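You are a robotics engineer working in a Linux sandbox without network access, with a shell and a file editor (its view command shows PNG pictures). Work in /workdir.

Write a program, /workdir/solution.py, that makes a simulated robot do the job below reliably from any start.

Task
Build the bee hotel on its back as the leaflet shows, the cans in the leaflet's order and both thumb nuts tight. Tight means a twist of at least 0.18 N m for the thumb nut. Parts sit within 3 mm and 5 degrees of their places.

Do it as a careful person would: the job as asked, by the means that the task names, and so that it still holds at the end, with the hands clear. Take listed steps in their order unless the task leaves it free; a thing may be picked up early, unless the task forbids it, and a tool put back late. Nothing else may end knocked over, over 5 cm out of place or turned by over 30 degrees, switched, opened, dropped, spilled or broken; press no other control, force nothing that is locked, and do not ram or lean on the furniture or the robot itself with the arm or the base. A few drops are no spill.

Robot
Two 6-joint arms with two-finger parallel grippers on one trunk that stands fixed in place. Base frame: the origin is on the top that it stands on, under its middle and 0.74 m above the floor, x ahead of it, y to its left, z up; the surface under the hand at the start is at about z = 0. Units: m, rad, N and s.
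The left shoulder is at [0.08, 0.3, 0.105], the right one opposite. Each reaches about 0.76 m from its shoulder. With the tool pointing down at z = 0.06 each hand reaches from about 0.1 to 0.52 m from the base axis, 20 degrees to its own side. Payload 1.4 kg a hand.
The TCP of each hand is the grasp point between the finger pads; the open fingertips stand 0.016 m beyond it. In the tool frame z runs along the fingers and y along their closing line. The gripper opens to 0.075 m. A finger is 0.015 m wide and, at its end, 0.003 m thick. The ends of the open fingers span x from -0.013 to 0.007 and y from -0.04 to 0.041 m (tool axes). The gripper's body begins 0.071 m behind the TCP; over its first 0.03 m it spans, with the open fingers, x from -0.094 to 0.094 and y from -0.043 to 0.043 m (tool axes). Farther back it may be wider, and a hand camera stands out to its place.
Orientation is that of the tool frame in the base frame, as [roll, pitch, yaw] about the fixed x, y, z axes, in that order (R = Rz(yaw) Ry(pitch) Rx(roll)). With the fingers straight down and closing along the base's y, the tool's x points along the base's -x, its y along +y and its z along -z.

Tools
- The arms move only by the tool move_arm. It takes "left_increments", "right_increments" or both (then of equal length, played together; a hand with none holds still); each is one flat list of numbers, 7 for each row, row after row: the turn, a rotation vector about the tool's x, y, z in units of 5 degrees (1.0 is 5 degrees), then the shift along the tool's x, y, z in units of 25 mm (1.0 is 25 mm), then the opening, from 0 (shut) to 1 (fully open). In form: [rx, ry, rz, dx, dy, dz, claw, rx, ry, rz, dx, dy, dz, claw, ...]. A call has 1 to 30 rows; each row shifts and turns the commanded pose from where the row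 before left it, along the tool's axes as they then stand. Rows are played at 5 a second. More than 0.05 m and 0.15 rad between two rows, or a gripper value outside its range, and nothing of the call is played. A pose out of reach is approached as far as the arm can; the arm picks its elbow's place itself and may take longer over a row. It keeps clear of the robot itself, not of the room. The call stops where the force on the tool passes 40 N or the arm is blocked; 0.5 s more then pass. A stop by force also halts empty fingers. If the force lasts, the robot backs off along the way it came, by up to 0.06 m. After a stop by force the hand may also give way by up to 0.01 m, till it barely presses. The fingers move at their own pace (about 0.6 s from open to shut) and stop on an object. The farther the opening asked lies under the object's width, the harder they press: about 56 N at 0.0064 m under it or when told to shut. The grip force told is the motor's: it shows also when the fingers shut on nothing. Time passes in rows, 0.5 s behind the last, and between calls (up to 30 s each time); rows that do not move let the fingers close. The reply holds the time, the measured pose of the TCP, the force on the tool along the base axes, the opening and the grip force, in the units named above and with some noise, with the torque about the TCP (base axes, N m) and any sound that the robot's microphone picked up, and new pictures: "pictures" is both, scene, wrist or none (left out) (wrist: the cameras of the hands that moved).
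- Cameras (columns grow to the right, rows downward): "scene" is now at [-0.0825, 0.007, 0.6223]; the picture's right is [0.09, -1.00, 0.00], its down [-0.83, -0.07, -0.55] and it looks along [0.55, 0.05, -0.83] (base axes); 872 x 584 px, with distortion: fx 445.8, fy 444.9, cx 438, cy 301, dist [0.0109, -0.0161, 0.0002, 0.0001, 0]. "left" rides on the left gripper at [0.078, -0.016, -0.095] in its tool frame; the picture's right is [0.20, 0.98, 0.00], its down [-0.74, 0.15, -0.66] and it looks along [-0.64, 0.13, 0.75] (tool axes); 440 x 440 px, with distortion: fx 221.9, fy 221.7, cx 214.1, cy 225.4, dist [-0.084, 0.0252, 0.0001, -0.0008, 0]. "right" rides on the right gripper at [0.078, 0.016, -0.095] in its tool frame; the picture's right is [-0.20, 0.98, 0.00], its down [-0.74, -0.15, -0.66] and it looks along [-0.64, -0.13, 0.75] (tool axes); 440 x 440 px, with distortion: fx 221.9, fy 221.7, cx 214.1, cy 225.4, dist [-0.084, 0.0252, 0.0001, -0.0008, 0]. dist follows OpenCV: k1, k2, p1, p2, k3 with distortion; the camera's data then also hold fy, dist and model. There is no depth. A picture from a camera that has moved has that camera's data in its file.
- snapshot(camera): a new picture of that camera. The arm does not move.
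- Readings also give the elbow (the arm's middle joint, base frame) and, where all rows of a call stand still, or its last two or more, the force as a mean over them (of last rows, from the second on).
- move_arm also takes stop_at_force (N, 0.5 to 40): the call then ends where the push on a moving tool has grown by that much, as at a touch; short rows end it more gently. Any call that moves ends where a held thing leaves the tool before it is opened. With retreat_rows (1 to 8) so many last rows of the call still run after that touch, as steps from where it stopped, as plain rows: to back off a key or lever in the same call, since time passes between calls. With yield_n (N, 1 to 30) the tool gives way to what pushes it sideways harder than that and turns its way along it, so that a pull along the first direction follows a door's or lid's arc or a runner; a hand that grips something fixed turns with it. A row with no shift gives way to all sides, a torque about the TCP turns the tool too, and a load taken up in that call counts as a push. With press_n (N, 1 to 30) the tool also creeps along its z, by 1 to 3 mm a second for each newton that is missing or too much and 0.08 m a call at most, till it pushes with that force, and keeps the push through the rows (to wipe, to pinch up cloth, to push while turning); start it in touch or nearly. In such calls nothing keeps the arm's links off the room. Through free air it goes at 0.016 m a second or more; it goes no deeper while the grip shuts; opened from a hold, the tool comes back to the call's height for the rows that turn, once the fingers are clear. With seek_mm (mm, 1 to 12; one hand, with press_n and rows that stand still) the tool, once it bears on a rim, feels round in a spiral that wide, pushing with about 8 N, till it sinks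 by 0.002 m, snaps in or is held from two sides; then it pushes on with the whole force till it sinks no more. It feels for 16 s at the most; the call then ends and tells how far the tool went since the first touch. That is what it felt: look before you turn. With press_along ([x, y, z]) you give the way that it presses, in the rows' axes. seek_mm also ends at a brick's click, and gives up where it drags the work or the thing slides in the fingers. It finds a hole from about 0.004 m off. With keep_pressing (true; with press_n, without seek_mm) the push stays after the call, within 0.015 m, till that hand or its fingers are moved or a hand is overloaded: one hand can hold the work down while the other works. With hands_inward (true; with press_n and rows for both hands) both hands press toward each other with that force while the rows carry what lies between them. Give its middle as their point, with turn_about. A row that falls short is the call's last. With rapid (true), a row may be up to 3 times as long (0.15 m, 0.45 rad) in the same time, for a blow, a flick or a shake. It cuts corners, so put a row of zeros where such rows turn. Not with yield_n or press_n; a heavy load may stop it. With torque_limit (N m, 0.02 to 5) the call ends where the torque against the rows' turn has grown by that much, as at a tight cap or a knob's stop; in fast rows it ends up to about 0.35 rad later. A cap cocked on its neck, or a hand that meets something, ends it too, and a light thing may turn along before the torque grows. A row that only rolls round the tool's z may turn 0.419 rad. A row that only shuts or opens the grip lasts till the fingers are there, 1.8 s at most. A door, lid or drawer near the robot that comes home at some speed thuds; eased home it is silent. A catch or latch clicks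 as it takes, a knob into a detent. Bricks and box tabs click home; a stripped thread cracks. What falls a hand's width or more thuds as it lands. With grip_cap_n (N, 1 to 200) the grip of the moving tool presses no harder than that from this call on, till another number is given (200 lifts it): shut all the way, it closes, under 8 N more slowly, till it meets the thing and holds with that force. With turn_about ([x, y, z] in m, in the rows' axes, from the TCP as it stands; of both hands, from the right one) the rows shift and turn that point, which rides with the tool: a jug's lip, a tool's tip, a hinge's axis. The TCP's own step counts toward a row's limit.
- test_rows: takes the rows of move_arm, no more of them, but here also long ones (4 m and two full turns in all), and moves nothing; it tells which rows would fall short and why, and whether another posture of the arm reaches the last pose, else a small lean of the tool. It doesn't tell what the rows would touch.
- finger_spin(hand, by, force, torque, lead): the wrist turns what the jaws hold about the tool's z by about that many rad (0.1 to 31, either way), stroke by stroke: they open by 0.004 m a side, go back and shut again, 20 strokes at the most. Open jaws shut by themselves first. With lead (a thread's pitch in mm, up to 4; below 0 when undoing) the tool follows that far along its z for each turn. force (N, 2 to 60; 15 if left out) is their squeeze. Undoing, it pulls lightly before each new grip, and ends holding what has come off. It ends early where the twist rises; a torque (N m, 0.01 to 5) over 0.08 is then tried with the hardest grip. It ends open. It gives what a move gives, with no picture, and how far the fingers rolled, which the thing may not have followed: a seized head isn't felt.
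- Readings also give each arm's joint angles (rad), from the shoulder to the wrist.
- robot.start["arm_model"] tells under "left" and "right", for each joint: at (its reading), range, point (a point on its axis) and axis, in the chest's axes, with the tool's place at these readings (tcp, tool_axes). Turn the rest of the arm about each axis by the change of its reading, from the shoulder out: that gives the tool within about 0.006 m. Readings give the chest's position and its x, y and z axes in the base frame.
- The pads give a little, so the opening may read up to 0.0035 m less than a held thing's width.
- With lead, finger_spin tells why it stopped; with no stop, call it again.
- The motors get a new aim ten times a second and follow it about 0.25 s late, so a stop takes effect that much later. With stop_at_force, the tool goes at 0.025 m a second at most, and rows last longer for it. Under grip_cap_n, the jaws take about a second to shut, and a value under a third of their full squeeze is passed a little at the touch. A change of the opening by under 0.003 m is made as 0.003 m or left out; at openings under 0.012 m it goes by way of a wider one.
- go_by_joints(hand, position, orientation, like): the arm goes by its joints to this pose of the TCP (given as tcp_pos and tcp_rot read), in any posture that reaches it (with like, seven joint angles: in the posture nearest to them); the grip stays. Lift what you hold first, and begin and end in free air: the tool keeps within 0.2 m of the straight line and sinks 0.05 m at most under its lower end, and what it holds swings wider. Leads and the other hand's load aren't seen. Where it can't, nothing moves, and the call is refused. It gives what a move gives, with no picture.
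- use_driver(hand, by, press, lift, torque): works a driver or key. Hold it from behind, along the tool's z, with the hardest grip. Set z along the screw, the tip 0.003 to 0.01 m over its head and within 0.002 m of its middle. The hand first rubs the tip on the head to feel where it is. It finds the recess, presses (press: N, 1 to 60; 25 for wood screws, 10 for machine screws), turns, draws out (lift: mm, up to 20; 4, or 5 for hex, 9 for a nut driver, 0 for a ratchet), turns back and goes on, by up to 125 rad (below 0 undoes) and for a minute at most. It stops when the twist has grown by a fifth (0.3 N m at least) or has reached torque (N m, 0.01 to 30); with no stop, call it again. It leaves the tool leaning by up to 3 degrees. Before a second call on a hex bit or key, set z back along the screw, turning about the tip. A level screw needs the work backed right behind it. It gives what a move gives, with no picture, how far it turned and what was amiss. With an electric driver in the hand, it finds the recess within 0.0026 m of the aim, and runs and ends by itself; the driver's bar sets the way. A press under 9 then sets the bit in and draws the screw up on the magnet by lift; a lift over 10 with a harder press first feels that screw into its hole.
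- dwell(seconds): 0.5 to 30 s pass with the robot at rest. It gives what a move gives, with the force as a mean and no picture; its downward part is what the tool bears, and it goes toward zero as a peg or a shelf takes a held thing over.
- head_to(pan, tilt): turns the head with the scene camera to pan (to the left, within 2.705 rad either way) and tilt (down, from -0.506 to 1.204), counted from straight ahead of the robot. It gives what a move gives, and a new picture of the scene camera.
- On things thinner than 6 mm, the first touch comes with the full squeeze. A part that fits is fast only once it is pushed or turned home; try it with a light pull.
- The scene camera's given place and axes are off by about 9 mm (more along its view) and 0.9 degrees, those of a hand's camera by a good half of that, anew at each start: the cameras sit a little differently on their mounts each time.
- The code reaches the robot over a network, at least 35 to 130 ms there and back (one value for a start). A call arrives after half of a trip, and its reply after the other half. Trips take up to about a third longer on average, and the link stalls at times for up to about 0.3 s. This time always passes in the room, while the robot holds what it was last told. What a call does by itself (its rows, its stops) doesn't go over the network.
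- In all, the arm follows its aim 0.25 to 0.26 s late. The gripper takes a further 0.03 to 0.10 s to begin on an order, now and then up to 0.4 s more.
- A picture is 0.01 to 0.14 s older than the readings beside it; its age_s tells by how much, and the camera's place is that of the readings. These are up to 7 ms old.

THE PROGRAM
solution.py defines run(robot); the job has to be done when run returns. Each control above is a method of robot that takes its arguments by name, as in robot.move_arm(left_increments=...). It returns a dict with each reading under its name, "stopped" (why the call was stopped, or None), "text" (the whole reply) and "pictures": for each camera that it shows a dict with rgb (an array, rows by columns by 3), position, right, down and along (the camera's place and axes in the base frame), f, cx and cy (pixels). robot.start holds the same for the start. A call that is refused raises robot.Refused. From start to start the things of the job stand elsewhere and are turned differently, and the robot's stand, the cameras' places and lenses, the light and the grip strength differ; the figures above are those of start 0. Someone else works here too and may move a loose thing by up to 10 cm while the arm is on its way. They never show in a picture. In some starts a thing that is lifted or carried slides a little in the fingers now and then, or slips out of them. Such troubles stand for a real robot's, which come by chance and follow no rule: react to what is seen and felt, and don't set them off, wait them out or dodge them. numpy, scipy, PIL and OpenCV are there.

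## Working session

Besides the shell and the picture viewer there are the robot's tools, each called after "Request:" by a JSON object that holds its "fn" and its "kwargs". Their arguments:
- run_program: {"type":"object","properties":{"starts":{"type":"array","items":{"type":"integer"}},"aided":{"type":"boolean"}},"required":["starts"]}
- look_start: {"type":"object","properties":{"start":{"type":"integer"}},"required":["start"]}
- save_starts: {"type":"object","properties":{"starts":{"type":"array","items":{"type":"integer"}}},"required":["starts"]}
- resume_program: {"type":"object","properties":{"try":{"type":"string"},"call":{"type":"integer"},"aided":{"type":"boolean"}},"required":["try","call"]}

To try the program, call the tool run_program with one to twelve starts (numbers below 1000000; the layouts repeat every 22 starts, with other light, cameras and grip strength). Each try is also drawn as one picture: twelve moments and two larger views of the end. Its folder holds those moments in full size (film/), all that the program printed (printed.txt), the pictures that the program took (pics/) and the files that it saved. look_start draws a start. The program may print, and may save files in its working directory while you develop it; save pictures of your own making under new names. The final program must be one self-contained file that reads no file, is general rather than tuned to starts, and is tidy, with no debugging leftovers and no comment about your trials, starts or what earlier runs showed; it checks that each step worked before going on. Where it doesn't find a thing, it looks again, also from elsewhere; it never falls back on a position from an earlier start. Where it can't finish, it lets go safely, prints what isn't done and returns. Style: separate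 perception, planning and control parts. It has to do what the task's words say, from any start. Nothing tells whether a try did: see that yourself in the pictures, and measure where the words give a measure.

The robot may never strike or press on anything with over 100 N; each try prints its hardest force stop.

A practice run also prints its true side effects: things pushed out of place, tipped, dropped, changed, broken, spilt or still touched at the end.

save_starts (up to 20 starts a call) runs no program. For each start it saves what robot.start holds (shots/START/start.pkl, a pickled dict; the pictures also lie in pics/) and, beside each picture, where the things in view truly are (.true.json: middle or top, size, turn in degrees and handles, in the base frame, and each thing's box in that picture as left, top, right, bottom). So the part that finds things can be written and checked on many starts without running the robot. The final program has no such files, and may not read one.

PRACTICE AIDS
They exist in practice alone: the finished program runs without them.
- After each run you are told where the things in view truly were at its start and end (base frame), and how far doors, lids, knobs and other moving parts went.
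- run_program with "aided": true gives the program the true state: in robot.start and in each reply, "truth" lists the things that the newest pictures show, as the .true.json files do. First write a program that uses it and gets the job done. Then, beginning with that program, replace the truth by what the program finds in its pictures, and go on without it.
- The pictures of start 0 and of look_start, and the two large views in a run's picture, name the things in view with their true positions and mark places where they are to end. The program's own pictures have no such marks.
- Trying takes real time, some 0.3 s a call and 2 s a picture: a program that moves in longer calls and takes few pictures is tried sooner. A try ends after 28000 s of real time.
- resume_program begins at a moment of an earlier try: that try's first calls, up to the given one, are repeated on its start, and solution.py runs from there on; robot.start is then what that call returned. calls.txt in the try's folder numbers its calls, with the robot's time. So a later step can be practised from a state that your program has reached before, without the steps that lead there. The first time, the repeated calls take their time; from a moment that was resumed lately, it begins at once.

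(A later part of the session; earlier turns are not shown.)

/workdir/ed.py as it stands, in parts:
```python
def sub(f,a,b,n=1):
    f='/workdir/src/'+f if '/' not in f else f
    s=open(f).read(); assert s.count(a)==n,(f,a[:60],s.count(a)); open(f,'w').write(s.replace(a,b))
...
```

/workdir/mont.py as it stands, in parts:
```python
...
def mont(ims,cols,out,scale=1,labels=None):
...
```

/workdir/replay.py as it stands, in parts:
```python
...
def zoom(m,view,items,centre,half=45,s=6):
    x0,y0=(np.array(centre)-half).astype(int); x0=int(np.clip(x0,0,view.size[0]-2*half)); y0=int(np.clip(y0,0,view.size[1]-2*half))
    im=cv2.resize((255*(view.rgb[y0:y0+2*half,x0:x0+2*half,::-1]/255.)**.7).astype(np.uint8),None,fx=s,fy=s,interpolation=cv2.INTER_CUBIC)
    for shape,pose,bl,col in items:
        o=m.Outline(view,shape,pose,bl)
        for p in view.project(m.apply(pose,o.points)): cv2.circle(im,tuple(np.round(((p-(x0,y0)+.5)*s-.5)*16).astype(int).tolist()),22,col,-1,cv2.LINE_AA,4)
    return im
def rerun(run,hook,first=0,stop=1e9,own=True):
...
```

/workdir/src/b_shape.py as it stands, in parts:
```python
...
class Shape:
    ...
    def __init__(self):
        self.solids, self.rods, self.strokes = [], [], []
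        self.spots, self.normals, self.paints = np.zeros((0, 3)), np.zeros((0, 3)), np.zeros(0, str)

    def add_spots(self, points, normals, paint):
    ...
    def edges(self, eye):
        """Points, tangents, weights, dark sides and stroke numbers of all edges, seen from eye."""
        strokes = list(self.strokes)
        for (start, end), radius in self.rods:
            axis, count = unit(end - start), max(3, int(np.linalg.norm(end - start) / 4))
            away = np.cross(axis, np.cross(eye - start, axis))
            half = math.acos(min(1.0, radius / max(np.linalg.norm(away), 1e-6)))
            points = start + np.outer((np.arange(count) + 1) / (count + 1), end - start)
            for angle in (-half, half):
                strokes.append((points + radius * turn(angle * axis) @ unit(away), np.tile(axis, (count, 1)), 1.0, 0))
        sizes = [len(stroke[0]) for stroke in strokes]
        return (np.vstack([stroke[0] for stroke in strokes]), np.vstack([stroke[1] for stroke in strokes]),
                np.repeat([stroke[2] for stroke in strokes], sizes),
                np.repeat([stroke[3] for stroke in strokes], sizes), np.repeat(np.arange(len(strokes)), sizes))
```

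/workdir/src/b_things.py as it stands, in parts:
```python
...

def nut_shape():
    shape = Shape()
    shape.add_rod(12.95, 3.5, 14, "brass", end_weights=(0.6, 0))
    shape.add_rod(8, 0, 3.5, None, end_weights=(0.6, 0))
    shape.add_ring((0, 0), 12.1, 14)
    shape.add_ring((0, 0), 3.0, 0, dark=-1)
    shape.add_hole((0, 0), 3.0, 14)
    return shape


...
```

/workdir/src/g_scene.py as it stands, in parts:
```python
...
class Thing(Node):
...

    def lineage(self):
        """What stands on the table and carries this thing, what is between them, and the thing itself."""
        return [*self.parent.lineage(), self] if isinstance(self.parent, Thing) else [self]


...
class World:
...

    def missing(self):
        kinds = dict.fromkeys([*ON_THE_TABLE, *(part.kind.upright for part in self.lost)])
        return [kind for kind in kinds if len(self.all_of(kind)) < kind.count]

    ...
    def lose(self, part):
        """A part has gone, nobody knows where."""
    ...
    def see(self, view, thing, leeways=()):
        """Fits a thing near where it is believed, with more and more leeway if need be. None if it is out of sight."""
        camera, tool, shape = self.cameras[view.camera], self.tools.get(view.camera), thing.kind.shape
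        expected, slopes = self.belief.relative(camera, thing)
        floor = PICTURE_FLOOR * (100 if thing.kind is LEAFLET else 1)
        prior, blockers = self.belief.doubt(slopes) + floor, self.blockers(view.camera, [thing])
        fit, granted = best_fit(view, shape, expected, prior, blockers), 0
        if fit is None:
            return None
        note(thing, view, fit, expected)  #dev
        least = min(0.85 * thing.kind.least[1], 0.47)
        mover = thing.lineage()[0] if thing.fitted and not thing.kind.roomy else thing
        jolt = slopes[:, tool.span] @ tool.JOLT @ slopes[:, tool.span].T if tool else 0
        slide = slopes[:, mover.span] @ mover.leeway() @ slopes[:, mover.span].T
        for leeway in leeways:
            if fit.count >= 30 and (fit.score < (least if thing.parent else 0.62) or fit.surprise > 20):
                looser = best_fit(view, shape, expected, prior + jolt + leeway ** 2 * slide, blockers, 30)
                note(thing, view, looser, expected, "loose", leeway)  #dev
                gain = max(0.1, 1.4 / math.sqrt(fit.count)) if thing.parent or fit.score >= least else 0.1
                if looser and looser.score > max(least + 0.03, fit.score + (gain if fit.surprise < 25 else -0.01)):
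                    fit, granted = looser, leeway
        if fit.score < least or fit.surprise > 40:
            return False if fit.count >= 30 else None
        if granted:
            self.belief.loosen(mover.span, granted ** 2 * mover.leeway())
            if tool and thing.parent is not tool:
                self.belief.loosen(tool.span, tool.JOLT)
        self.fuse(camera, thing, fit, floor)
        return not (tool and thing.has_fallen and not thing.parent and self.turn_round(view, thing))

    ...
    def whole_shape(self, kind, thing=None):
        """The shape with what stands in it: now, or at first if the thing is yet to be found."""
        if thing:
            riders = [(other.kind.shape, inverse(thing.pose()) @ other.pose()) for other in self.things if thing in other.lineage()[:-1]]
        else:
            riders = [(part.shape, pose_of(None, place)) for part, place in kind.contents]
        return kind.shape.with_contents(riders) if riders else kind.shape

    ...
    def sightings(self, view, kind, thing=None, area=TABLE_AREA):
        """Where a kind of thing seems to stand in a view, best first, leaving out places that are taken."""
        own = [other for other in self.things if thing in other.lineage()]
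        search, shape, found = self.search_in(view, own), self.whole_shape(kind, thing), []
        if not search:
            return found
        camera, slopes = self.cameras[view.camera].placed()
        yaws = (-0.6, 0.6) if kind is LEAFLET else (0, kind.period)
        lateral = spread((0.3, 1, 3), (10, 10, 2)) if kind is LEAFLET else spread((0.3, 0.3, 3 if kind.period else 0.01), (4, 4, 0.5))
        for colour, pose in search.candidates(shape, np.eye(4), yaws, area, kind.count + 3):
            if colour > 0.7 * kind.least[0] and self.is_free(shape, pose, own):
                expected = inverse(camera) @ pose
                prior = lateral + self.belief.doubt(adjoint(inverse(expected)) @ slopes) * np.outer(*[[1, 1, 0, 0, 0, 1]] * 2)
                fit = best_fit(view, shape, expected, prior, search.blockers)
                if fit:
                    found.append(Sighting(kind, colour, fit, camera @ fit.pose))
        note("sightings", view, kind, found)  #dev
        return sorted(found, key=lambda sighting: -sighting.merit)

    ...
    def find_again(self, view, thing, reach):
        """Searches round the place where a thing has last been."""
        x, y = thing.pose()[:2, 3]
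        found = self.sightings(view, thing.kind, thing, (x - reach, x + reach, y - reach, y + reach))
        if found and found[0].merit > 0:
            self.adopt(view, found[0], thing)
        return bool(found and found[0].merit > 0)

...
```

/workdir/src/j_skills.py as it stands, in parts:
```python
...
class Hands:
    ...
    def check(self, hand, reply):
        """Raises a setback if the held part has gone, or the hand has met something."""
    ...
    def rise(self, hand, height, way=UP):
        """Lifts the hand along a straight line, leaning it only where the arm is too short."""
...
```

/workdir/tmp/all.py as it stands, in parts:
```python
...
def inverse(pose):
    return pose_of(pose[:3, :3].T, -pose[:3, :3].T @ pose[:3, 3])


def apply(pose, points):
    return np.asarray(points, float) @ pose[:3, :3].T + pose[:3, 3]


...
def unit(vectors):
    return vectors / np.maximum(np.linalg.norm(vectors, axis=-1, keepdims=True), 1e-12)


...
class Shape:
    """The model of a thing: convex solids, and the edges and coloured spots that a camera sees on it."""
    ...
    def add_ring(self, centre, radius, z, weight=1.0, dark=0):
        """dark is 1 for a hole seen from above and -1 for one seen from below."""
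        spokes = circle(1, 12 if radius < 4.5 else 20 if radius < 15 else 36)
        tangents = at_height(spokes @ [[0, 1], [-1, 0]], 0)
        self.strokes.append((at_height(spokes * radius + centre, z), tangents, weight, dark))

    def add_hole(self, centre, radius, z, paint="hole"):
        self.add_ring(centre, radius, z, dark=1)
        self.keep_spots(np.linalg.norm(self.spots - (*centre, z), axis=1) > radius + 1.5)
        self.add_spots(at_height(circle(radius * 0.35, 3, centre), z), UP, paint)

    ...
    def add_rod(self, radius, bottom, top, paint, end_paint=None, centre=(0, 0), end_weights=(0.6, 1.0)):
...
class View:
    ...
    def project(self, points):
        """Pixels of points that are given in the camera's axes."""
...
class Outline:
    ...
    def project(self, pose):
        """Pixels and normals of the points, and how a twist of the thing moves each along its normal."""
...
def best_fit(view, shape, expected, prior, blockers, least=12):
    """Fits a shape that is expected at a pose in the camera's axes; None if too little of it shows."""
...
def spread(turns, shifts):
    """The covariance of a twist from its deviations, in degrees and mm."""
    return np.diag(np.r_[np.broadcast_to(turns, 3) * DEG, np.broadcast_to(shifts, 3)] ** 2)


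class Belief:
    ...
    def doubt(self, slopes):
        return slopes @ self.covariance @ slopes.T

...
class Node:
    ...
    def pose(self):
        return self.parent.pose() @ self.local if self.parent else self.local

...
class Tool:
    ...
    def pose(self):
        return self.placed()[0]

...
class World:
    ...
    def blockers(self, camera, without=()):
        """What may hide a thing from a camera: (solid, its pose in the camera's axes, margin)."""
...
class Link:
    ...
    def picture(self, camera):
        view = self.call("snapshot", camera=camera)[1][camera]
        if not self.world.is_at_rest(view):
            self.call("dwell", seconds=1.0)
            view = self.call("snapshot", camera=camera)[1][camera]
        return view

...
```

View /workdir/tmp/m.png

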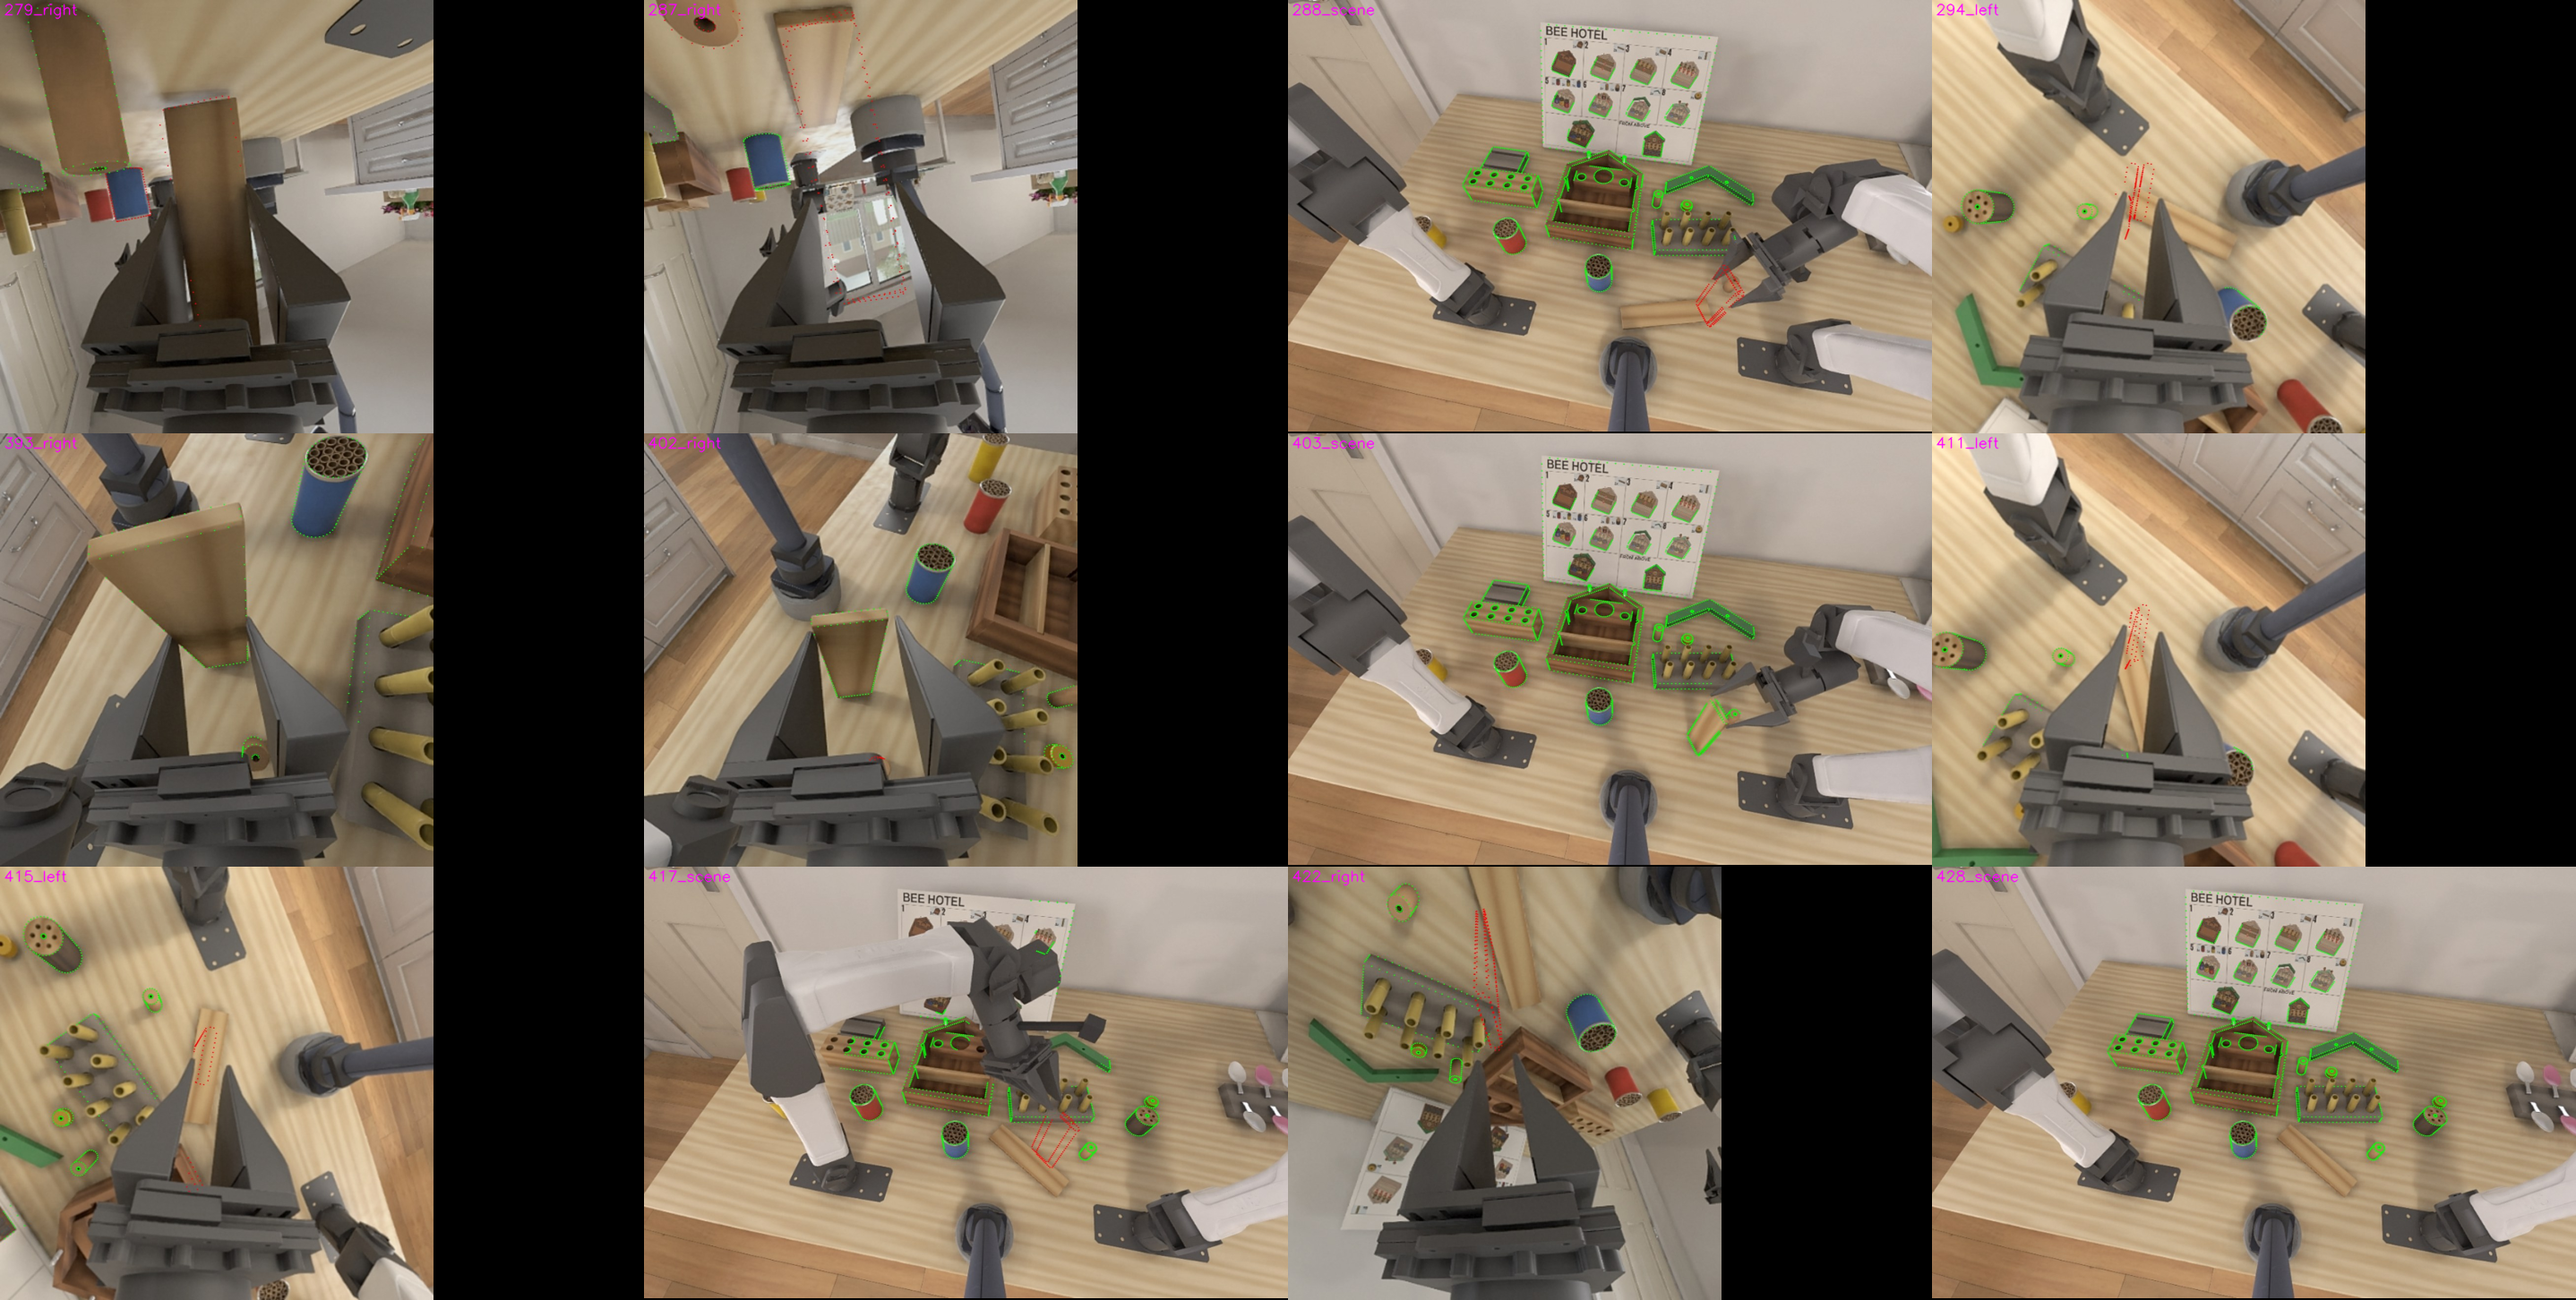

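```bash
cd /workdir && for r in runs/04[3-5]_start*; do awk -v r=$(basename $r) '/ plan /{inplan=1} / held /{inplan=0} inplan && /see (left|right) (cane|divider|rack|stand) .*loose/{c[$5]++} inplan && /see (left|right) (cane|divider|rack|stand) /&&!/loose/{n[$5]++; s[$5]+=$6} END{printf "%s", r; for(k in n) printf "  %s n=%d mean=%.2f loose=%d", k, n[k], s[k]/n[k], c[k]; print ""}' $r/log.txt; done; grep -n "JOLT" src/*.py | head -3; cat devrun.py | head -70
```

```text
044_start21  rack n=3 mean=0.68 loose=0
045_start27  divider n=47 mean=0.11 loose=27  stand n=11 mean=0.49 loose=15  rack n=29 mean=0.64 loose=0
045_start28  divider n=6 mean=0.58 loose=0  stand n=12 mean=0.70 loose=2  cane n=24 mean=0.82 loose=0  rack n=33 mean=0.80 loose=0
045_start36  divider n=6 mean=0.57 loose=0  stand n=9 mean=0.83 loose=0  cane n=24 mean=0.92 loose=0  rack n=38 mean=0.79 loose=0
045_start40  divider n=6 mean=0.65 loose=0  stand n=10 mean=0.71 loose=1  cane n=24 mean=0.86 loose=0  rack n=36 mean=0.82 loose=0
045_start41  divider n=6 mean=0.59 loose=0  stand n=9 mean=0.72 loose=4  cane n=24 mean=0.86 loose=0  rack n=43 mean=0.73 loose=4
045_start42  divider n=6 mean=0.58 loose=0  stand n=18 mean=0.79 loose=0  cane n=25 mean=0.85 loose=2  rack n=38 mean=0.68 loose=18
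045_start43  divider n=6 mean=0.66 loose=0  stand n=35 mean=0.72 loose=0  cane n=24 mean=0.87 loose=0  rack n=75 mean=0.71 loose=10
045_start44  divider n=6 mean=0.56 loose=0  stand n=13 mean=0.74 loose=0  cane n=24 mean=0.82 loose=0  rack n=39 mean=0.72 loose=10
src/f_world.py:111:    JOLT = np.diag(np.r_[np.zeros(18), 0.1, 0.15, 0.15, 0.5, 0.3, 0.1, np.zeros(6)] * DEG) ** 2    # a rare jump in the drift
src/g_scene.py:225:        jolt = slopes[:, tool.span] @ tool.JOLT @ slopes[:, tool.span].T if tool else 0
src/g_scene.py:239:                self.belief.loosen(tool.span, tool.JOLT)
"""Development harness: runs src/ with logging."""
import glob,os,sys,time,pickle,traceback
import numpy as np, cv2
cv2.setNumThreads(1)
np.set_printoptions(precision=2,suppress=True,linewidth=220)
G={}
class Log:
    def __init__(s): s.f=None; s.calls=0; s.clock=0; s.t0=time.time(); s.view=None; s.im=None; s.n=0; s.world=None; s.tag=''; s.record=[]
    def w(s,*a):
        if s.f is None: s.f=open('log.txt','a')
        print('%4d %6.1f'%(s.calls,s.clock),*a,file=s.f,flush=True)
    def canvas(s,view):
        if view is not s.view:
            s.flush(); s.view=view; s.n+=1; s.name='ov/%03d_%s%s.jpg'%(s.calls,s.tag,view.camera); s.s=2 if view.camera!='scene' else 1.5
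            s.im=cv2.resize((255*(view.rgb[:,:,::-1]/255.)**.75).astype(np.uint8),None,fx=s.s,fy=s.s,interpolation=cv2.INTER_CUBIC)
            if os.path.exists(s.name): s.im=cv2.imread(s.name)
        return s.im
    def flush(s):
        if s.im is not None: os.makedirs('ov',exist_ok=True); cv2.imwrite(s.name,s.im,[1,88]); s.im=None; s.view=None
    def dots(s,view,shape,pose,col,bl=()):
        im=s.canvas(view); o=G['Outline'](view,shape,pose,list(bl))
        for p in view.project(G['apply'](pose,o.points)): cv2.circle(im,tuple(np.round(((p+.5)*s.s-.5)*16).astype(int).tolist()),12,col,-1,cv2.LINE_AA,4)
L=Log()
def tw(t): return '[%s | %s]'%(' '.join('%.2f'%x for x in np.degrees(t[:3])),' '.join('%.1f'%x for x in t[3:]))
def ps(P): return '(%.1f %.1f %.1f y%.1f l%.1f)'%(*P[:3,3],np.degrees(G['yaw_of'](P)),np.degrees(G['lean_of'](P)))
def note(what,*a):
    if isinstance(what,G['Thing']):
        view,fit,exp=a[:3]
        if fit is None: return L.w('   see',what.kind.name,None,*a[3:])
        L.w('   see',view.camera,what.kind.name,'%.2f s%.0f n%d'%(fit.score,fit.surprise,fit.count),tw(G['twist_between'](exp,fit.pose)),*a[3:])
        L.dots(view,what.kind.shape,fit.pose,(0,255,0) if fit.score>=.85*what.kind.least[1] else (0,0,255),L.world.blockers(view.camera,[what]))
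    elif what=='fingers':
        view,fit=a; L.w('   fingers',view.camera,fit and '%.2f s%.0f'%(fit.score,fit.surprise))
        if fit: L.dots(view,G['finger_shape'](view.camera,L.world.tools[view.camera].opening),fit.pose,(255,255,0))
    elif what=='sightings':
        if a[2]: L.w('   sightings',a[0].camera,a[1].name,' '.join('%.2f/%.2f@%d,%d'%(x.colour,x.fit.score,*x.pose[:2,3]) for x in sorted(a[2],key=lambda x:-x.merit)[:3]))
    elif what=='trace':
        L.w('  trace',len(a[0]),*['%s %.2f/%.2f %s'%(x.kind.name.split()[-1],x.colour,x.fit.score,ps(x.pose)) for x in a[1][:3]])
        os.makedirs('tr',exist_ok=True); save((L.world,[(s.view.camera,{'rgb':s.view.rgb,**{k:v for k,v in s.view.__dict__.items() if k in('size','focal','centre','lens','read_pose','table_tint')}},s.to_camera,s.blockers) for s in a[0]]),'tr/%d.pkl'%L.calls)
        for i,s in enumerate(a[0] if a[1] else []):
            L.tag='t%d'%i; L.dots(s.view,a[1][0].kind.shape,s.to_camera@a[1][0].pose,(255,0,255),s.blockers); L.flush()
        L.tag=''
    elif what=='adopt':
        L.w('  adopt',a[1].kind.name,ps(a[1].pose()),'merit %.2f'%a[2].merit); L.dots(a[0],a[1].kind.shape,a[2].fit.pose,(255,0,255))
    elif what=='call':
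        name,args,r=a; L.calls+=1; L.clock=r.get('clock',L.clock); L.flush()
        L.record.append((name,args,{k:v for k,v in r.items() if k not in('pictures','text')}))
        if name not in('snapshot',):
            h=args.get('hand') or ('left' if 'left_increments' in args else 'right' if 'right_increments' in args else None)
            short={k:(len(v)//7 if 'increments' in k else v) for k,v in args.items()}
            odd={k:v for k,v in r.items() if not any(x in k for x in('tcp_','contact_force','_torque','gripper_','joint angles','elbow','mean force','chest','head pan','joints allow','pictures','text','clock','truth')) and v is not None}
            if odd or name not in('move_arm','go_by_joints') or (len(short)>1 and name=='move_arm'): L.w('  call',name,short,odd,*([r[h+'_contact_force'],r[h+'_torque'],r[h+'_gripper_width']] if h and h+'_torque' in r else []))
        L.last=r
    elif what=='follow':
        arm=a[0]; L.w('     mv',arm.hand[0],'d',np.degrees(a[1]),'err',np.degrees(a[2]),'bias',np.degrees(arm.bias),'F',L.last.get(arm.hand+'_contact_force'))
    elif what=='settle': L.w('    settle %.2f %.2f'%a[1:])
    elif what=='order': L.w('  order',a[1])
    elif what=='world': L.world=a[0]
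    elif what=='checkpoint': checkpoint(*a)
    else: L.w(what,*[ps(x) if isinstance(x,np.ndarray) and x.shape==(4,4) else ('%.2f'%x if isinstance(x,float) else np.array(x) if isinstance(x,tuple) else x) for x in a])
def kinds(m): return {k.name:k for k in [*m.ON_THE_TABLE,m.DIVIDER,m.CANE,*[k for f in getattr(m,"FALLEN",{}).values() for k in f]]}
def save(obj,name,robot=None):
    m=sys.modules['devsrc']
    class P(pickle.Pickler):
        def persistent_id(s,o):
            if isinstance(o,m.Kind): return o.name
            if robot is not None and o is robot: return 'robot'
            if isinstance(o,m.View): return 'view'
    P(open(name,'wb')).dump(obj)
def restore(name,robot=None):
```

```bash
cd /workdir && grep -n "thumb nut" runs/045_start43/log.txt | grep "see left\|see right" | awk '{split($0,a,"nut "); if (a[2]+0<0.62) print}' | cut -c1-130 | head -24; python3 lg.py 045_start41 -s | cut -c1-150 | grep -v " D[-0-9.]* T\[[^]]*\] *$" | head -30
```

```text
2203: 692  767.9    see right thumb nut 0.43 s1 n47 [0.04 0.01 -0.04 | 0.0 0.4 -0.0]
2204: 692  767.9    see right thumb nut 0.53 s0 n47 [0.12 0.24 -0.01 | 0.3 1.1 1.0] loose 1
2205: 692  767.9    see right thumb nut 0.53 s0 n47 [0.13 0.29 -0.00 | 0.3 1.0 1.2] loose 3
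2471: 792  961.4    see right thumb nut 0.50 s0 n47 [-0.00 0.01 0.00 | 0.4 0.7 0.1]
2472: 792  961.4    see right thumb nut 0.52 s0 n46 [0.09 0.22 0.01 | 0.3 0.6 0.9] loose 1
2473: 792  961.4    see right thumb nut 0.52 s0 n46 [0.10 0.24 0.01 | 0.3 0.7 0.9] loose 3
2478: 794  962.5    see right thumb nut 0.42 s1 n47 [-0.02 -0.00 0.01 | 0.1 -0.3 0.1]
2479: 794  962.5    see right thumb nut 0.45 s0 n46 [0.06 0.18 0.01 | 0.1 -0.4 0.7] loose 1
2480: 794  962.5    see right thumb nut 0.45 s0 n46 [0.08 0.21 0.00 | 0.0 -0.4 0.8] loose 3
2657: 857 1075.0    see left thumb nut on its head 0.42 s3 n63 [-0.02 0.05 0.02 | -0.9 -2.1 0.3]
2829: 921 1215.9    see right thumb nut 0.61 s0 n46 [-0.00 0.01 -0.00 | -0.4 -0.2 0.0]
2836: 923 1217.0    see right thumb nut 0.37 s1 n44 [-0.01 -0.03 0.03 | 0.3 -0.0 -0.0]
2837: 923 1217.0    see right thumb nut 0.45 s0 n44 [0.01 0.19 0.01 | 0.8 0.5 0.8] loose 1
2838: 923 1217.0    see right thumb nut 0.48 s0 n43 [0.02 0.32 0.00 | 0.9 0.4 1.2] loose 3
3007: 986 1328.9    see left thumb nut on its head 0.43 s2 n63 [-0.02 0.04 0.02 | -0.6 -1.7 0.2]
3189:1053 1472.9    see right thumb nut 0.59 s0 n48 [0.00 0.01 0.01 | 0.9 1.8 0.1]
3190:1053 1472.9    see right thumb nut 0.60 s0 n48 [0.16 0.23 -0.00 | 0.9 1.6 1.1] loose 1
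3191:1053 1472.9    see right thumb nut 0.60 s0 n48 [0.16 0.24 -0.00 | 0.9 1.6 1.1] loose 3
3195:1055 1473.9    see right thumb nut 0.51 s2 n47 [-0.06 -0.03 0.00 | 0.3 -0.6 -0.0]
3196:1055 1473.9    see right thumb nut 0.53 s0 n46 [0.09 0.17 0.01 | 0.3 -0.8 0.8] loose 1
3197:1055 1473.9    see right thumb nut 0.53 s0 n46 [0.14 0.24 0.00 | 0.3 -0.8 1.0] loose 3
3209:1062 1480.6    see right thumb nut 0.59 s6 n28 [1.72 -0.06 -1.16 | -1.6 1.3 0.5]
3215:1065 1494.3    see right thumb nut 0.28 s0 n34 [-0.57 0.05 0.40 | -0.1 -0.1 0.0]
3216:1065 1494.3    see right thumb nut 0.33 s1 n37 [0.07 -0.48 -0.18 | -0.6 0.1 0.8] loose 1
survey ['blue', 'yellow', 'red'] [] 
50 divider left 0.49 D1.5 TT 
78 divider left 0.40 B-2.4/-0.2 D-0.0 TT 
122 block left 0.93 D0.5 TT 
152 cane right 1.94 D-0.1 TTT 
181 cane right 1.56 D0.4 TTT 
207 cane left 1.31 D0.6 TTT 
236 cane left 1.31 D0.2 TTT 
263 cane right 1.31 D0.7 TTT 
290 cane right 1.32 D0.2 TTT 
316 cane left 0.93 D0.9 TFT 
349 cane left 1.38 D0.1 TFT 
375 blue can left 2.84 D1.1 TT 
405 yellow can left 4.11 D1.8 TT[-0.4 -0.2 -0.1 -0.9 2.6 -0.8] 
438 red can right 4.84 D-0.2 TT cans 0.30 2.89 2.18 
481 yellow can left 11.74 D1.2 TT 
511 red can right 6.57 D0.6 TT cans 0.16 0.05 0.38 
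553 cork right 2.07 D-0.1 TT 
583 cork left 0.01 D0.8 TT 
612 log right 5.10 relay D0.1 T 
637 log left 2.10 D-0.3 TT 
666 roof right 2.54 D-1.0 TT 
696 thumb nut right 2.77 on 0.32 0.44 pull 0.35 0.75 TTT 
723 thumb nut right 3.11 relay D0.9 T 
750 thumb nut left 0.15 on -0.07 0.50 pull 0.41 0.36 TTT 
779 sweep left 12.00 135.00 6.0/09 6.0/07 5.7/07 5.4/04 5.0/01 4.7/03 4.4/02 4.0/06 3.6/03 3.3/07 3.0/05 2.6/11 2.2/07 1.8/04 1.5/07 1.1/05 0.7/11 15 
920 sweep left 24.00 120.00 6.0/04 5.8/05 5.5/01 5.2/-4 5.0/06 4.7/-1 4.3/05 3.9/06 3.7/07 3.4/09 3.1/08 2.7/05 2.4/10 2.1/13 1.8/-0 1.4/06 1.1/05 0.7
```

```bash
cd /workdir && cat > an46.py <<'EOF'
import replay, numpy as np, cv2, mont
ims=[];labs=[]
def hook(m,job,rb,what,*a):
    if isinstance(what,m.Thing) and what.kind.upright is m.NUT and len(a)==3 and a[0].camera!='scene' and a[1].score<0.62 and rb.n in (692,792,794,921,923,1055):
        view,fit=a[:2]; c=view.project(m.apply(fit.pose,7*m.UP))
        ims.append(replay.zoom(m,view,[(what.kind.shape,fit.pose,job.world.blockers(view.camera,[what]),(0,255,0))],c,36,6)); labs.append('%d %.2f'%(rb.n,fit.score))
replay.rerun('045_start43',hook,685,1060)
mont.mont(ims,3,'/workdir/tmp/m.png',1,labs)
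EOF
timeout 550 python3 an46.py
```

```text
045_start43 ended 1060 (1060, 'move_arm')
```

View /workdir/tmp/m.png

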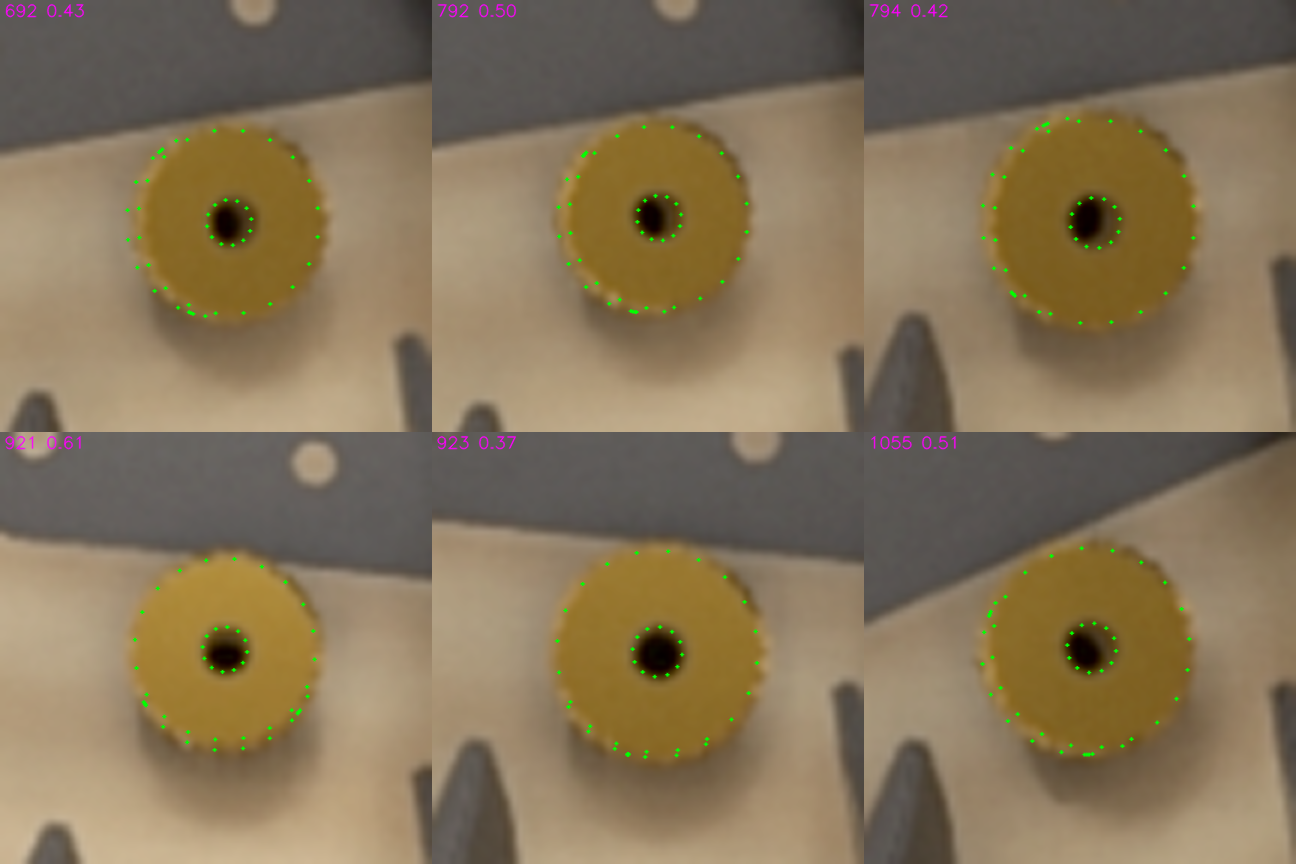

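```bash
cd /workdir && cat > an47.py <<'EOF'
import replay, numpy as np, cv2, sys, pickle, devrun
S=[]
def mk(run):
    def hook(m,job,rb,what,*a):
        if isinstance(what,m.Thing) and what.kind is m.NUT and len(a)==3 and a[0].camera!='scene' and a[1].score>0.33 and np.linalg.norm(a[1].pose[:3,3])<200:
            view,fit=a[:2]
            tag='held' if isinstance(what.parent,m.Tool) else 'stud' if what.parent else 'table'
            if tag=='stud' and np.random.rand()>0.25: return
            res=[]
            for rings in V:
                sh=m.Shape(); sh.add_rod(12.95,3.5,14,'brass',end_weights=(0.6,0)); sh.add_rod(8,0,3.5,None,end_weights=(0.6,0))
                for r,z,w in rings: sh.add_ring((0,0),r,z,w)
                sh.add_hole((0,0),3.0,14)
                f=m.best_fit(view,sh,fit.pose,m.spread(0.3,0.5),job.world.blockers(view.camera,[what]))
                res.append(f.score if f else np.nan)
            el=np.degrees(np.arcsin(m.unit(m.inverse(fit.pose)[:3,3]-14*m.UP)[2]))
            S.append((tag,el,res))
    return hook
V=[[(12.1,14,1)],[(12.35,13.9,1)],[(12.55,13.8,1)],[(12.75,13.8,1)],[(12.1,14,.5),(12.8,13.3,.5)],[(12.5,14,1)]]
import re
for run in sys.argv[1:]:
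    first=[int(l.split()[0]) for l in open(f'/workdir/runs/{run}/log.txt') if 'plan thumb nut' in l][0]-1
    replay.rerun(run,mk(run),first,first+330)
for tag in('table','held','stud'):
    for lo,hi in((0,50),(50,62),(62,75),(75,91)):
        a=np.array([r for t,e,r in S if t==tag and lo<=e<hi])
        if len(a): print(tag,lo,hi,len(a),np.nanmean(a,0),np.nanmin(a,0))
EOF
(timeout 570 python3 an47.py 045_start43 045_start36 > tmp/o1.txt 2>&1 &) ; timeout 570 python3 an47.py 045_start41 045_start44 045_start28 > tmp/o2.txt 2>&1; sleep 5; cat tmp/o1.txt tmp/o2.txt
```

```text
045_start41 ended 1025 (1025, 'move_arm')
table 0 50 8 [0.8  0.74 0.69 0.65 0.74 0.69] [0.75 0.65 0.61 0.56 0.7  0.59]
table 50 62 7 [0.82 0.75 0.7  0.67 0.77 0.71] [0.74 0.68 0.61 0.56 0.71 0.6 ]
table 75 91 2 [0.61 0.68 0.76 0.84 0.73 0.75] [0.57 0.66 0.76 0.84 0.72 0.75]
held 0 50 16 [0.87 0.81 0.74 0.68 0.78 0.76] [0.73 0.68 0.64 0.63 0.66 0.68]
held 50 62 4 [0.84 0.74 0.68 0.64 0.76 0.68] [0.83 0.71 0.65 0.62 0.74 0.65]
held 75 91 3 [0.54 0.57 0.6  0.67 0.59 0.59] [0.42 0.46 0.46 0.47 0.41 0.45]
stud 0 50 35 [0.78 0.73 0.69 0.66 0.72 0.7 ] [0.71 0.65 0.59 0.55 0.64 0.6 ]
stud 50 62 15 [0.73 0.66 0.64 0.63 0.68 0.64] [0.59 0.51 0.5  0.51 0.54 0.5 ]
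```

```bash
cd /workdir && sleep 60; cat tmp/o1.txt
```

```text
(no output)
```

```bash
cd /workdir && cat tmp/o1.txt; cat ed.py; cat > tmp/e1.py <<'EOF'
from ed import *
sub('src/b_shape.py','''        self.solids, self.rods, self.strokes = [], [], []
''','''        self.solids, self.rods, self.strokes = [], [], []
        self.from_above = None      # a shape that takes its place for an eye on its axis
''')
sub('src/b_shape.py','''        strokes = list(self.strokes)
''','''        strokes = list((self.from_above if self.from_above and unit(eye)[2] > 0.96 else self).strokes)
''')
sub('src/b_things.py','''def nut_shape():
    shape = Shape()
''','''def nut_shape(rim=12.1):
    """From the side its flat top stands out, and from above the wider knurl."""
    shape = Shape()
    shape.from_above = nut_shape(12.8) if rim < 12.8 else None
''')
sub('src/b_things.py','''    shape.add_ring((0, 0), 12.1, 14)
''','''    shape.add_ring((0, 0), rim, 14)
''')
sub('src/g_scene.py','''    def lineage(self):''','''    def is_snug(self):
        """Whether it can only move together with what carries it."""
        return isinstance(self.parent, Thing) and (bool(self.parent.kind.contents) or (self.fitted and not self.kind.roomy))

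    def lineage(self):''')
sub('src/g_scene.py','''        camera, tool, shape = self.cameras[view.camera], self.tools.get(view.camera), thing.kind.shape
''','''        camera, tool = self.cameras[view.camera], self.tools.get(view.camera)
        shape, own = (self.whole_shape(thing.kind, thing), self.with_riders(thing)) if thing.kind.contents else (thing.kind.shape, [thing])
''')
sub('src/g_scene.py','''self.belief.doubt(slopes) + floor, self.blockers(view.camera, [thing])''','''self.belief.doubt(slopes) + floor, self.blockers(view.camera, own)''')
sub('src/g_scene.py','''thing.lineage()[0] if thing.fitted and not thing.kind.roomy else thing''','''thing.lineage()[0] if thing.is_snug() else thing''')
sub('src/g_scene.py','''    def missing(self):''','''    def with_riders(self, thing):
        return [other for other in self.things if thing in other.lineage()]

    def missing(self):''')
sub('src/g_scene.py','''for other in self.things if thing in other.lineage()[:-1]]
        else:''','''for other in self.things if other.parent is thing]
        else:''')
sub('src/g_scene.py','''        own = [other for other in self.things if thing in other.lineage()]
        search,''','''        own = self.with_riders(thing)
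        search,''')
EOF
grep -n "whole_shape" src/*.py
```

```text
045_start43 ended 980 (980, 'snapshot')
table 0 50 4 [0.78 0.75 0.72 0.7  0.76 0.72] [0.78 0.74 0.71 0.69 0.74 0.71]
table 50 62 4 [0.86 0.78 0.72 0.68 0.8  0.72] [0.81 0.75 0.68 0.63 0.76 0.69]
table 75 91 5 [0.49 0.56 0.63 0.71 0.6  0.62] [0.41 0.5  0.56 0.62 0.52 0.55]
held 0 50 9 [0.85 0.76 0.68 0.66 0.78 0.7 ] [0.72 0.67 0.65 0.62 0.67 0.67]
stud 0 50 11 [0.78 0.73 0.69 0.68 0.75 0.69] [0.75 0.69 0.64 0.61 0.72 0.62]
stud 50 62 2 [0.71 0.73 0.75 0.76 0.75 0.74] [0.71 0.71 0.74 0.76 0.75 0.73]
def sub(f,a,b,n=1):
    f='/workdir/src/'+f if '/' not in f else f
    s=open(f).read(); assert s.count(a)==n,(f,a[:60],s.count(a)); open(f,'w').write(s.replace(a,b))
def between(f,a,b,new):
    "replace from the start of a up to the start of b (None: the end)"
    f='/workdir/src/'+f if '/' not in f else f
    s=open(f).read(); assert s.count(a)==1,(f,a,s.count(a)); i=s.index(a); j=len(s) if b is None else s.index(b,i+1); open(f,'w').write(s[:i]+new+s[j:])
src/g_scene.py:273:    def whole_shape(self, kind, thing=None):
src/g_scene.py:292:        search, shape, found = self.search_in(view, own), self.whole_shape(kind, thing), []
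```

```bash
cd /workdir && python3 - <<'EOF'
s=open('tmp/e1.py').read()
i=s.index("sub('src/g_scene.py','''for other in self.things if thing in other.lineage()[:-1]]"); j=s.index("sub('src/g_scene.py','''        own = [other")
s=s[:i]+s[j:]
s+='''
sub('src/j_skills.py',"""        self.hands.check(self.hand, self.hands.rise(self.hand, self.kind.depth + 18))
""","""        way = -self.arm.tool.pose()[:3, 2] if self.kind.height > 100 else UP       # back from a part that towers over the fingers
        self.hands.check(self.hand, self.hands.rise(self.hand, self.kind.depth + 18, way))
""")
sub('src/j_skills.py',"""        if not any(self.world.find_again(self.link.picture(camera), thing, 130) for camera in (hand, "scene")):
""","""        if thing.kind.righted and thing in self.world.things:
            self.world.lose(thing)      # it may have tipped on
        elif not any(self.world.find_again(self.link.picture(camera), thing, 130) for camera in (hand, "scene")):
""")
sub('src/k_job.py',"PATIENCE = 16 ","PATIENCE = 30 ")
'''
open('tmp/e1.py','w').write(s)
EOF
PYTHONPATH=. python3 tmp/e1.py && python3 build.py dev && cat tmp/droptest.py && cat mkres.py
```

```text
7 lines
import sys; sys.path.insert(0,'/workdir')
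import devrun, traceback, numpy as np
def run(robot):
    m=devrun.load(); L=devrun.L; m.print=lambda *a:None
    try:
        job=m.Job(robot); w=job.world; job.survey(); job.lay_out_steps()
        devrun.droppy(m,{**{k.name:0.4 for k in m.FALLEN},'cane':0.06,'cork':0.15,'roof':0.9,'block':0.6},int(robot.start['left_tcp_pos'][0]*1e6+robot.start['right_tcp_pos'][2]*1e7)+1)
        for s in job.steps[-1][1]: s.tight=True
        try: job.build()
        except m.Stuck as e: L.w('SETBACK stuck',e); print('stuck',L.calls,e,job.left_to_do())
        job.withdraw()
    except Exception: print(traceback.format_exc(-3,False)[-700:])
    devrun.finish()
"python3 mkres.py RUN CALL [python code run before build]: writes a solution.py that resumes a checkpoint"
import sys
open('/workdir/solution.py','w').write('''import sys; sys.path.insert(0,'/workdir')
import devrun, traceback, numpy as np
def run(robot):
    m=devrun.load(); L=devrun.L
    try:
        job=devrun.resume(robot,%r,%s); w=job.world; job.__dict__.setdefault('least_merit',-0.05); job.planner.failed=[]
        %s
        try: job.build()
        except m.Stuck as e: print('stuck',L.calls,e)
        job.withdraw(); print(job.left_to_do())
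    except Exception: print(traceback.format_exc(-3,False)[-700:])
    devrun.finish()
'''%(sys.argv[1],sys.argv[2],sys.argv[3] if len(sys.argv)>3 else 'pass'))
```

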